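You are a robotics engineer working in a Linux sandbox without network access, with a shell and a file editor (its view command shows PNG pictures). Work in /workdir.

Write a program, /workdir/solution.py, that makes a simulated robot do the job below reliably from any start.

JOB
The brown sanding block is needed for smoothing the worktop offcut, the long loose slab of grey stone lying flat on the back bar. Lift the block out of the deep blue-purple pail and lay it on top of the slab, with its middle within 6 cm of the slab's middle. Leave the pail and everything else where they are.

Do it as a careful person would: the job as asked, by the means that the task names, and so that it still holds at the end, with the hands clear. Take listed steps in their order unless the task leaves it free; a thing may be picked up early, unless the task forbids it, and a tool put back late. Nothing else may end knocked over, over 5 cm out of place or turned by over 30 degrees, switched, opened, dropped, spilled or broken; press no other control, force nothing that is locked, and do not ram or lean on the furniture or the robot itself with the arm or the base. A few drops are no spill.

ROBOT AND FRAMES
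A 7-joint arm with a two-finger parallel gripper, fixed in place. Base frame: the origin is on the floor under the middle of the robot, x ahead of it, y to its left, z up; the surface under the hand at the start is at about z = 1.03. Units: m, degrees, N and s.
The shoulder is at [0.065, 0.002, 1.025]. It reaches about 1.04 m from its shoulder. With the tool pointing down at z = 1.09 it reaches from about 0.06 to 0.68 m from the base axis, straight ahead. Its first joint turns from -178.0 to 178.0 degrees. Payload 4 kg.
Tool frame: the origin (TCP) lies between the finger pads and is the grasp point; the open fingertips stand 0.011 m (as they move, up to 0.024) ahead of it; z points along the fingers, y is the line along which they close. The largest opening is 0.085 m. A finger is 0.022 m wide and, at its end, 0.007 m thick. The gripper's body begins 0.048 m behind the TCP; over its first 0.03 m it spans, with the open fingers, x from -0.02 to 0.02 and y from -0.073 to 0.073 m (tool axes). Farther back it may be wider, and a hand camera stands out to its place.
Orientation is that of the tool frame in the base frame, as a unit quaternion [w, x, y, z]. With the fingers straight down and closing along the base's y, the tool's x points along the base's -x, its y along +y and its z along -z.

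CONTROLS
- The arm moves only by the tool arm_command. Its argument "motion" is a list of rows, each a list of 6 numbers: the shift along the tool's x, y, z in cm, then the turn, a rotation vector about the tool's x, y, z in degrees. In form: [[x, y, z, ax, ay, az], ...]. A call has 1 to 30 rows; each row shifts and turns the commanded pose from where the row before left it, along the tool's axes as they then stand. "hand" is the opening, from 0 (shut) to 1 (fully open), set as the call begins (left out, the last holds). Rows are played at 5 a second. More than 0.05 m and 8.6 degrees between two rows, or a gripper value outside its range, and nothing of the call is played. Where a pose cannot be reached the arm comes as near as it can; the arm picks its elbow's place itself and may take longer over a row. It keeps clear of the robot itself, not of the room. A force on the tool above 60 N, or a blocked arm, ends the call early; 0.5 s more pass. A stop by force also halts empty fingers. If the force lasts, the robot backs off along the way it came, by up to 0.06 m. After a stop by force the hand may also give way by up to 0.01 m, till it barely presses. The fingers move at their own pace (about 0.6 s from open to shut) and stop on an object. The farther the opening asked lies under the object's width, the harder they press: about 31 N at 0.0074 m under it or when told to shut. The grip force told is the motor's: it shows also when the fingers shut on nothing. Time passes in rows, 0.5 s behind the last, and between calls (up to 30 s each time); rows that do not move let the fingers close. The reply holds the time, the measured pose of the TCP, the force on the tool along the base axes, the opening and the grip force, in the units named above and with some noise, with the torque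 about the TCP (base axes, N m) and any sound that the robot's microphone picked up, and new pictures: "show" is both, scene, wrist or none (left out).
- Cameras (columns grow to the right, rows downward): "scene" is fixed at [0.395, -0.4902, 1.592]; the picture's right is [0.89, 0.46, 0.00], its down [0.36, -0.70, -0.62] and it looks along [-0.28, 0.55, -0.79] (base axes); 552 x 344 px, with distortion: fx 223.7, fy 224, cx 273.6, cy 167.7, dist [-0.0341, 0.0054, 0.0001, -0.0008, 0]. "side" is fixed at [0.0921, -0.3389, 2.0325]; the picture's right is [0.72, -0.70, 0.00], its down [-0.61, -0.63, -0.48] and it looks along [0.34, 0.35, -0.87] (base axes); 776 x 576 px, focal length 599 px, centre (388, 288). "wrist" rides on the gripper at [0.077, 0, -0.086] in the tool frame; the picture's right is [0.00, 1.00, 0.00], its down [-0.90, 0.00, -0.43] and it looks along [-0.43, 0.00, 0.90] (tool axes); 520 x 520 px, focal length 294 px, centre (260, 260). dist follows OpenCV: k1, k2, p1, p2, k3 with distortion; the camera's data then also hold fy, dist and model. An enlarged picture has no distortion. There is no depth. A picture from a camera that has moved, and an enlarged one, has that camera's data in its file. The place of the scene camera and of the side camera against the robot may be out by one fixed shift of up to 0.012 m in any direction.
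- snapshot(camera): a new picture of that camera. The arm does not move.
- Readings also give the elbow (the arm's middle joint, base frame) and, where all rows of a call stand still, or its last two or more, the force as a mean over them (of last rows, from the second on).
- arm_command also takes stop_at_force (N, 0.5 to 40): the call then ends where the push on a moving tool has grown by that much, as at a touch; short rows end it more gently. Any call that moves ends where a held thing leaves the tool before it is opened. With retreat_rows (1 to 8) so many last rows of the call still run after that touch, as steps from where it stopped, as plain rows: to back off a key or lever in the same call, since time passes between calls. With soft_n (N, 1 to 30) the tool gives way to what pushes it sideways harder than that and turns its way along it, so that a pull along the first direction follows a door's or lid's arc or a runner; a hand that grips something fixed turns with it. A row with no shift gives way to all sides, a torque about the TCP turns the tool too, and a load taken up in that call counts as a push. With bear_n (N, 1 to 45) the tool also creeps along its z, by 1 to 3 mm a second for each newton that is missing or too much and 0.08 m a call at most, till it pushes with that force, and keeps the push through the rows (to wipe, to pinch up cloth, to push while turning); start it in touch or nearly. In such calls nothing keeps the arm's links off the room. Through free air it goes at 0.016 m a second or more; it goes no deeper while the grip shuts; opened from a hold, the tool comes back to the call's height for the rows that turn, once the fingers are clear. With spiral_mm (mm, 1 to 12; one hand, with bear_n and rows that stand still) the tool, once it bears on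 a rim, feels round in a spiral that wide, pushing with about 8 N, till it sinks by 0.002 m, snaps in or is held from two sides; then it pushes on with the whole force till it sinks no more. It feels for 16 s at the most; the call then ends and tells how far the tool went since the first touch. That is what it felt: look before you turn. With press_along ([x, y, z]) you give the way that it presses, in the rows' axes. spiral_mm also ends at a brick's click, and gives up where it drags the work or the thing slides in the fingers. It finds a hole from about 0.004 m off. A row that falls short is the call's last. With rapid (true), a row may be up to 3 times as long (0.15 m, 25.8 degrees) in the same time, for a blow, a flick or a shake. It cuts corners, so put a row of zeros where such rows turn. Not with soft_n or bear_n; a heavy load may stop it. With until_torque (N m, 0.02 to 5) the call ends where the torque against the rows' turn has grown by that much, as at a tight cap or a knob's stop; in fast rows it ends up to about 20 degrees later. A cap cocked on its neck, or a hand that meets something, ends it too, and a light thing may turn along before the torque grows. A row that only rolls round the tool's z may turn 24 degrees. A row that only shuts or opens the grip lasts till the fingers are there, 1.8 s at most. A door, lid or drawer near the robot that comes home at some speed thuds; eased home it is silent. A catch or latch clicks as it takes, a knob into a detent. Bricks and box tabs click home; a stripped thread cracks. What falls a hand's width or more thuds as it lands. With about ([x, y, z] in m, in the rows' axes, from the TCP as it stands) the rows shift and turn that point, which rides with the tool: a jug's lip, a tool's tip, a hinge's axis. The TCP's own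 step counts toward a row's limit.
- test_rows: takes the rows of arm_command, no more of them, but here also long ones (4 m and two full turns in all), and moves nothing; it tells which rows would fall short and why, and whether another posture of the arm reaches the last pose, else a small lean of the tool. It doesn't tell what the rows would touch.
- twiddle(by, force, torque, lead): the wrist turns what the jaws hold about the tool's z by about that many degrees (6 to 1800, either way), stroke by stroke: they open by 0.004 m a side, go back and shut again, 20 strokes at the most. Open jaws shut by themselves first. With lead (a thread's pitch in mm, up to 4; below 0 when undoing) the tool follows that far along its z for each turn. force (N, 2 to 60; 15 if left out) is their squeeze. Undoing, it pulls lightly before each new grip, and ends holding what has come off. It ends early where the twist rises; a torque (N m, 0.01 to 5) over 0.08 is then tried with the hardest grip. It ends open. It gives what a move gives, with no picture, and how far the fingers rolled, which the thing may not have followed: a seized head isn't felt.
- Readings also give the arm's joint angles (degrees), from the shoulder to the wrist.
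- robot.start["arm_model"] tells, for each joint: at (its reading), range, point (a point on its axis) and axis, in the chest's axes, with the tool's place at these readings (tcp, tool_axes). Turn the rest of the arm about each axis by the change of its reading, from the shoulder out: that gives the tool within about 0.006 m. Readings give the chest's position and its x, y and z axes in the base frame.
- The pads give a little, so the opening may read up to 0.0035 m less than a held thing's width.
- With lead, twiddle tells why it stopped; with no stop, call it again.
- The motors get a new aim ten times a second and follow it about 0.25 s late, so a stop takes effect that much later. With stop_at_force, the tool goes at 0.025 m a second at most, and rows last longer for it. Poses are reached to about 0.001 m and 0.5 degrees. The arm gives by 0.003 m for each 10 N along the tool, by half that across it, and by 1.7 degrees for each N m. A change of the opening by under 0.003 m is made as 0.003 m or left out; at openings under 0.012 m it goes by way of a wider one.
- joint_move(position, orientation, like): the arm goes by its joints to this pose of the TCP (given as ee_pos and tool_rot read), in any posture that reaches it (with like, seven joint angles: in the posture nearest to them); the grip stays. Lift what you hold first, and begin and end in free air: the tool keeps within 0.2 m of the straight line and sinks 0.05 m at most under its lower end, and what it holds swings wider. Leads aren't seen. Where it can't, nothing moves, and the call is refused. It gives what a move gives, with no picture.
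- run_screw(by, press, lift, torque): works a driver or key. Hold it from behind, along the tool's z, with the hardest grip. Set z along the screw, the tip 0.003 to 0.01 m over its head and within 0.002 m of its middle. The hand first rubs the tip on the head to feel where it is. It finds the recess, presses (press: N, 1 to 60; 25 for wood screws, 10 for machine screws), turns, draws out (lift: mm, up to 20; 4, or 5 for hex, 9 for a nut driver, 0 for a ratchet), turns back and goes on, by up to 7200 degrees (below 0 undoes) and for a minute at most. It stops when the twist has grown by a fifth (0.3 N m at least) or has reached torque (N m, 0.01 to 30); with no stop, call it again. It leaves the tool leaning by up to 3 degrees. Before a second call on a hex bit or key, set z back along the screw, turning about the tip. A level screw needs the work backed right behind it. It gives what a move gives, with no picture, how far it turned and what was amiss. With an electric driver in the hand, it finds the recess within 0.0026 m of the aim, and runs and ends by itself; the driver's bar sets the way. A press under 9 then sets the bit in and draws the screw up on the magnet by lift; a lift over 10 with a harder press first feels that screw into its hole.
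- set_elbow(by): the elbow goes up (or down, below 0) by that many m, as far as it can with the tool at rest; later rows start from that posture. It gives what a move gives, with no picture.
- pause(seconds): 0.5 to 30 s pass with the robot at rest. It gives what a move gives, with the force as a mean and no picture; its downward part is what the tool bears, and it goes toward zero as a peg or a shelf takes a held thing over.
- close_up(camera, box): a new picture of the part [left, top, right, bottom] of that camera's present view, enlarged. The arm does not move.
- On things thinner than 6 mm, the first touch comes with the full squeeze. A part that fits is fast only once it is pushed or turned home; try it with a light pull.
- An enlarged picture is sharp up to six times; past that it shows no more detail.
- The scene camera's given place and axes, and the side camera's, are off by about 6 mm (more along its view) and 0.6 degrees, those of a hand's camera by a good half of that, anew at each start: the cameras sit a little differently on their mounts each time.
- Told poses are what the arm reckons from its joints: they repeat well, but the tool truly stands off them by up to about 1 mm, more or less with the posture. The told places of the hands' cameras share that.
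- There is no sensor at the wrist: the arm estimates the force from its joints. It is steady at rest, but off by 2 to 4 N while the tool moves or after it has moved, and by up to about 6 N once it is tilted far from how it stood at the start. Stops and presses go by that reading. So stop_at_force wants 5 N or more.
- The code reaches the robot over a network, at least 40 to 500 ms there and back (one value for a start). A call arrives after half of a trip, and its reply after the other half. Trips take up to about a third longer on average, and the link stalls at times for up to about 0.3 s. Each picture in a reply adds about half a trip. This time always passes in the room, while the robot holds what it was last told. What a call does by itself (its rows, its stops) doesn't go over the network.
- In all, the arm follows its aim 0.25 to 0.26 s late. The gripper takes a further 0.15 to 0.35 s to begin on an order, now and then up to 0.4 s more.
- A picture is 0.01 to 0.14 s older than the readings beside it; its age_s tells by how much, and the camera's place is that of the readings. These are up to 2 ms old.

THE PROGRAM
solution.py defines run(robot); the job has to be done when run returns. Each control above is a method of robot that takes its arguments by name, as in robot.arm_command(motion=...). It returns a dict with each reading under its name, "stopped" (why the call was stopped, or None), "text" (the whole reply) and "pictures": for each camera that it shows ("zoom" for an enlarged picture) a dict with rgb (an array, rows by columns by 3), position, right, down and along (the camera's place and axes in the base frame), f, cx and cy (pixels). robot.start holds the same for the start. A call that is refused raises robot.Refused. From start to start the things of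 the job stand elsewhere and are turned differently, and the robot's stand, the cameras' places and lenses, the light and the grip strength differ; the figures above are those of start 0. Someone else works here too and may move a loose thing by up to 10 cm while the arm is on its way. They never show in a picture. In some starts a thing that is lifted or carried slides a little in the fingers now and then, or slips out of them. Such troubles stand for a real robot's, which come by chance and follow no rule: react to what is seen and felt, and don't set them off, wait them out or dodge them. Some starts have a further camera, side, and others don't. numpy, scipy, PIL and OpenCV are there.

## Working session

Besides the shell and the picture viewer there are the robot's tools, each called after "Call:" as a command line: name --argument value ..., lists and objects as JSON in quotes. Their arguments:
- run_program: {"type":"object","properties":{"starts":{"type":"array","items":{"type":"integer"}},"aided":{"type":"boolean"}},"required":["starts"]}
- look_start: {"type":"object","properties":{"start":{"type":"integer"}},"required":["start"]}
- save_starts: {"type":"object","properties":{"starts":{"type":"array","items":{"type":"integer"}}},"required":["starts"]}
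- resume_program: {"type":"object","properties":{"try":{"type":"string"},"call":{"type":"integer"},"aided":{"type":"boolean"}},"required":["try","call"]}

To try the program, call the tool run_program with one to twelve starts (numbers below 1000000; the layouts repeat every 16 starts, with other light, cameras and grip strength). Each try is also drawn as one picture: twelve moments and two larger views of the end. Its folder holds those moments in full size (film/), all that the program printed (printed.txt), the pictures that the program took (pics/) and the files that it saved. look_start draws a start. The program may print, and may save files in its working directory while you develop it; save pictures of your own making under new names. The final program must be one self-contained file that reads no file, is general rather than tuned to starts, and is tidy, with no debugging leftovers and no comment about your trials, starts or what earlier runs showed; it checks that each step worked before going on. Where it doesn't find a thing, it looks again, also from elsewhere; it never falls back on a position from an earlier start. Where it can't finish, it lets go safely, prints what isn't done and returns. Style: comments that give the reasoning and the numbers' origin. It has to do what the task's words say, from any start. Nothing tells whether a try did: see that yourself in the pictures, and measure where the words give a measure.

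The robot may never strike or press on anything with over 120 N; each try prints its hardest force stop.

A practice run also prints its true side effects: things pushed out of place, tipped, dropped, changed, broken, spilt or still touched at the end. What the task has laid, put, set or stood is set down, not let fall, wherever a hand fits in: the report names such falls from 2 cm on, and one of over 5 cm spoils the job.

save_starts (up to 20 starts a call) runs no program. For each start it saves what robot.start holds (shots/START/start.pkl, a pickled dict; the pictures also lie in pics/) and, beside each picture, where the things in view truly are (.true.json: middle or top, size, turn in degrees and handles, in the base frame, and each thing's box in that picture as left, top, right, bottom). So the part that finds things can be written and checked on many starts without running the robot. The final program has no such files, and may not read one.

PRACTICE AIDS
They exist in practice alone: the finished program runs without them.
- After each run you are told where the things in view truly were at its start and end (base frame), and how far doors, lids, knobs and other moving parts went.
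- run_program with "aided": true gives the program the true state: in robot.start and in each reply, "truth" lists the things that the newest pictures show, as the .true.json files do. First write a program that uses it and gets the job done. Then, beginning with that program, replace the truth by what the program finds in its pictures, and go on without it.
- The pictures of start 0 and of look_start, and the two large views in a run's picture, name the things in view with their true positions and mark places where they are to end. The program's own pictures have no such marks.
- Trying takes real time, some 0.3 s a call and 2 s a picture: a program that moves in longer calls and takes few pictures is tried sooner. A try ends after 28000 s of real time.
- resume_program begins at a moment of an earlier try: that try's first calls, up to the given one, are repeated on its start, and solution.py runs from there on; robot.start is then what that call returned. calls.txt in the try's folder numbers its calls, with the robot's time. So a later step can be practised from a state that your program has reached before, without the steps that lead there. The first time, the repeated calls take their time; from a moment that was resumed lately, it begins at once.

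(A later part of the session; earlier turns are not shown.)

Call:
run_program --starts '[1012,1013,1014,1015,52310,52311,52312,52316,52317,52318,52322,52323]' --aided false

```text
start 1012: the program ran to its end; ended at 138 s after 74 calls; force stops 0; side effects: none; picture: runs/019_start1012/film.png
truly, at the start (base frame, m): sanding block middle [0.49, -0.052, 1.049], turned 0.0 degrees; worktop offcut middle [0.503, 0.578, 1.04], turned 180.0 degrees; purple pail middle [0.49, -0.052, 1.12], turned 0.0 degrees
truly, at the end (base frame, m): sanding block middle [0.499, 0.565, 1.065], turned 52.0 degrees; worktop offcut middle [0.503, 0.578, 1.04], turned 180.0 degrees
Done: the block lies on the slab, 0.4 cm from its middle.

start 1013: the program ran to its end; ended at 98 s after 43 calls; force stops 0; side effects: none; picture: runs/019_start1013/film.png
truly, at the start (base frame, m): sanding block middle [0.49, -0.147, 1.049], turned 0.0 degrees; worktop offcut middle [0.53, 0.453, 1.04], turned 0.0 degrees
truly, at the end (base frame, m): sanding block middle [0.53, 0.452, 1.065], turned 44.0 degrees; worktop offcut middle [0.53, 0.453, 1.04], turned 0.0 degrees
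Done: the block lies on the slab, 0.4 cm from its middle.

start 1014: the program ran to its end; ended at 146 s after 75 calls; force stops 0; side effects: none; picture: runs/019_start1014/film.png
truly, at the start (base frame, m): sanding block middle [0.59, -0.064, 1.049], turned 0.0 degrees; worktop offcut middle [0.548, 0.703, 1.04], turned -175.0 degrees; purple pail middle [0.59, -0.064, 1.12], turned 0.0 degrees
truly, at the end (base frame, m): sanding block middle [0.549, 0.709, 1.065], turned 55.0 degrees; worktop offcut middle [0.548, 0.703, 1.04], turned -175.0 degrees
Done: the block lies on the slab, 0.1 cm from its middle.

start 1015: the program ran to its end; ended at 108 s after 45 calls; force stops 0; side effects: none; picture: runs/019_start1015/film.png
truly, at the start (base frame, m): sanding block middle [0.54, -0.167, 1.049], turned 0.0 degrees; worktop offcut middle [0.607, 0.478, 1.04], turned -3.0 degrees; purple pail middle [0.54, -0.167, 1.12], turned 0.0 degrees
truly, at the end (base frame, m): sanding block middle [0.584, 0.482, 1.065], turned 43.0 degrees; worktop offcut middle [0.607, 0.478, 1.04], turned -3.0 degrees
Done: the block lies on the slab, 2.4 cm from its middle.

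start 52310: the program ran to its end; ended at 169 s after 90 calls; force stops 0; side effects: none; picture: runs/019_start52310/film.png
truly, at the start (base frame, m): sanding block middle [0.59, -0.064, 1.049], turned 0.0 degrees; worktop offcut middle [0.548, 0.703, 1.04], turned -175.0 degrees; purple pail middle [0.59, -0.064, 1.12], turned 0.0 degrees; tape roll middle [0.81, -0.004, 1.056], turned 0.0 degrees
truly, at the end (base frame, m): sanding block middle [0.549, 0.707, 1.065], turned 55.0 degrees; worktop offcut middle [0.548, 0.703, 1.04], turned -175.0 degrees
Done: the block lies on the slab, 0.3 cm from its middle.

start 52311: the program ran to its end; ended at 104 s after 45 calls; force stops 0; side effects: none; picture: runs/019_start52311/film.png
truly, at the start (base frame, m): sanding block middle [0.54, -0.167, 1.049], turned 0.0 degrees; worktop offcut middle [0.607, 0.478, 1.04], turned -3.0 degrees
truly, at the end (base frame, m): sanding block middle [0.602, 0.454, 1.065], turned 40.0 degrees; worktop offcut middle [0.607, 0.478, 1.04], turned -3.0 degrees
Done: the block lies on the slab, 2.2 cm from its middle.

start 52312: the program ran to its end; ended at 219 s after 129 calls; force stops 0; side effects: none; picture: runs/019_start52312/film.png
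truly, at the start (base frame, m): sanding block middle [0.59, -0.183, 1.049], turned 0.0 degrees; worktop offcut middle [0.59, 0.553, 1.04], turned -13.0 degrees
truly, at the end (base frame, m): sanding block middle [0.592, 0.558, 1.065], turned 46.0 degrees; worktop offcut middle [0.59, 0.553, 1.04], turned -13.0 degrees
The block has slipped out of the jaws; looking for it again.
The block has slipped out of the jaws; looking for it again.
Done: the block lies on the slab, 0.1 cm from its middle.

start 52316: the program ran to its end; ended at 150 s after 72 calls; force stops 0; side effects: none; picture: runs/019_start52316/film.png
truly, at the start (base frame, m): sanding block middle [0.59, -0.072, 1.049], turned 0.0 degrees; worktop offcut middle [0.682, 0.508, 1.04], turned 1.0 degrees; purple pail middle [0.59, -0.072, 1.12], turned 0.0 degrees
truly, at the end (base frame, m): sanding block middle [0.669, 0.504, 1.065], turned 39.0 degrees; worktop offcut middle [0.682, 0.508, 1.04], turned 1.0 degrees
Done: the block lies on the slab, 0.4 cm from its middle.

start 52317: the program ran to its end; ended at 94 s after 43 calls; force stops 0; side effects: none; picture: runs/019_start52317/film.png
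truly, at the start (base frame, m): sanding block middle [0.49, -0.208, 1.049], turned 0.0 degrees; worktop offcut middle [0.509, 0.443, 1.04], turned -172.0 degrees; purple pail middle [0.49, -0.208, 1.12], turned 0.0 degrees; tape roll middle [0.71, -0.148, 1.056], turned 0.0 degrees
truly, at the end (base frame, m): sanding block middle [0.504, 0.441, 1.065], turned 47.0 degrees; worktop offcut middle [0.509, 0.443, 1.04], turned -172.0 degrees
Done: the block lies on the slab, 0.9 cm from its middle.

start 52318: the program ran to its end; ended at 103 s after 43 calls; force stops 0; side effects: none; picture: runs/019_start52318/film.png
truly, at the start (base frame, m): sanding block middle [0.54, -0.246, 1.049], turned 0.0 degrees; worktop offcut middle [0.501, 0.329, 1.04], turned -6.0 degrees
truly, at the end (base frame, m): sanding block middle [0.501, 0.334, 1.065], turned 38.0 degrees; worktop offcut middle [0.501, 0.329, 1.04], turned -6.0 degrees
Done: the block lies on the slab, 0.1 cm from its middle.

start 52322: the program ran to its end; ended at 127 s after 65 calls; force stops 0; side effects: none; picture: runs/019_start52322/film.png
truly, at the start (base frame, m): sanding block middle [0.54, -0.089, 1.049], turned 0.0 degrees; worktop offcut middle [0.556, 0.549, 1.04], turned -171.0 degrees; purple pail middle [0.54, -0.089, 1.12], turned 0.0 degrees; tape roll middle [0.76, -0.029, 1.056], turned 0.0 degrees
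truly, at the end (base frame, m): sanding block middle [0.562, 0.547, 1.065], turned 47.0 degrees; worktop offcut middle [0.556, 0.549, 1.04], turned -171.0 degrees
Done: the block lies on the slab, 0.2 cm from its middle.

start 52323: the program ran to its end; ended at 145 s after 73 calls; force stops 0; side effects: none; picture: runs/019_start52323/film.png
truly, at the start (base frame, m): sanding block middle [0.54, -0.163, 1.049], turned 0.0 degrees; worktop offcut middle [0.599, 0.526, 1.04], turned 3.0 degrees; purple pail middle [0.54, -0.163, 1.12], turned 0.0 degrees; tape roll middle [0.76, -0.103, 1.056], turned 0.0 degrees
truly, at the end (base frame, m): sanding block middle [0.598, 0.523, 1.065], turned 44.0 degrees; worktop offcut middle [0.599, 0.526, 1.04], turned 3.0 degrees
Done: the block lies on the slab, 0.2 cm from its middle.
```

```bash
cd /workdir && cmp solution.py runs/019_start1012/solution.py && cmp solution.py runs/015_start77/solution.py && echo same-as-tested; grep -n -E "print|open\(|truth|spy" solution.py; awk 'length>120' solution.py | wc -l; tail -8 solution.py; grep -c slipped runs/01[5789]_*/printed.txt | grep -v ":0"; ls -d runs/01[5789]_* | wc -l
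```

```text
same-as-tested
815:                print(f"Done: the block lies on the slab, {100 * off:.1f} cm from its middle.")
921:        print("The block has slipped out of the jaws; looking for it again.")
985:        print(f"Not done: {undone}.")
0
        self.arm.follow(way + way_over(way[-1], eye_pose(start.position), hand, self.pail))
        self.arm.set_gap(FULL_GAP)


def run(robot):
    undone = Job(robot).do()
    if undone:
        print(f"Not done: {undone}.")
runs/015_start77/printed.txt:1
runs/015_start79/printed.txt:1
runs/015_start82/printed.txt:1
runs/015_start86/printed.txt:1
runs/017_start100/printed.txt:1
runs/017_start116/printed.txt:1
runs/017_start94/printed.txt:3
runs/019_start52312/printed.txt:2
48
```

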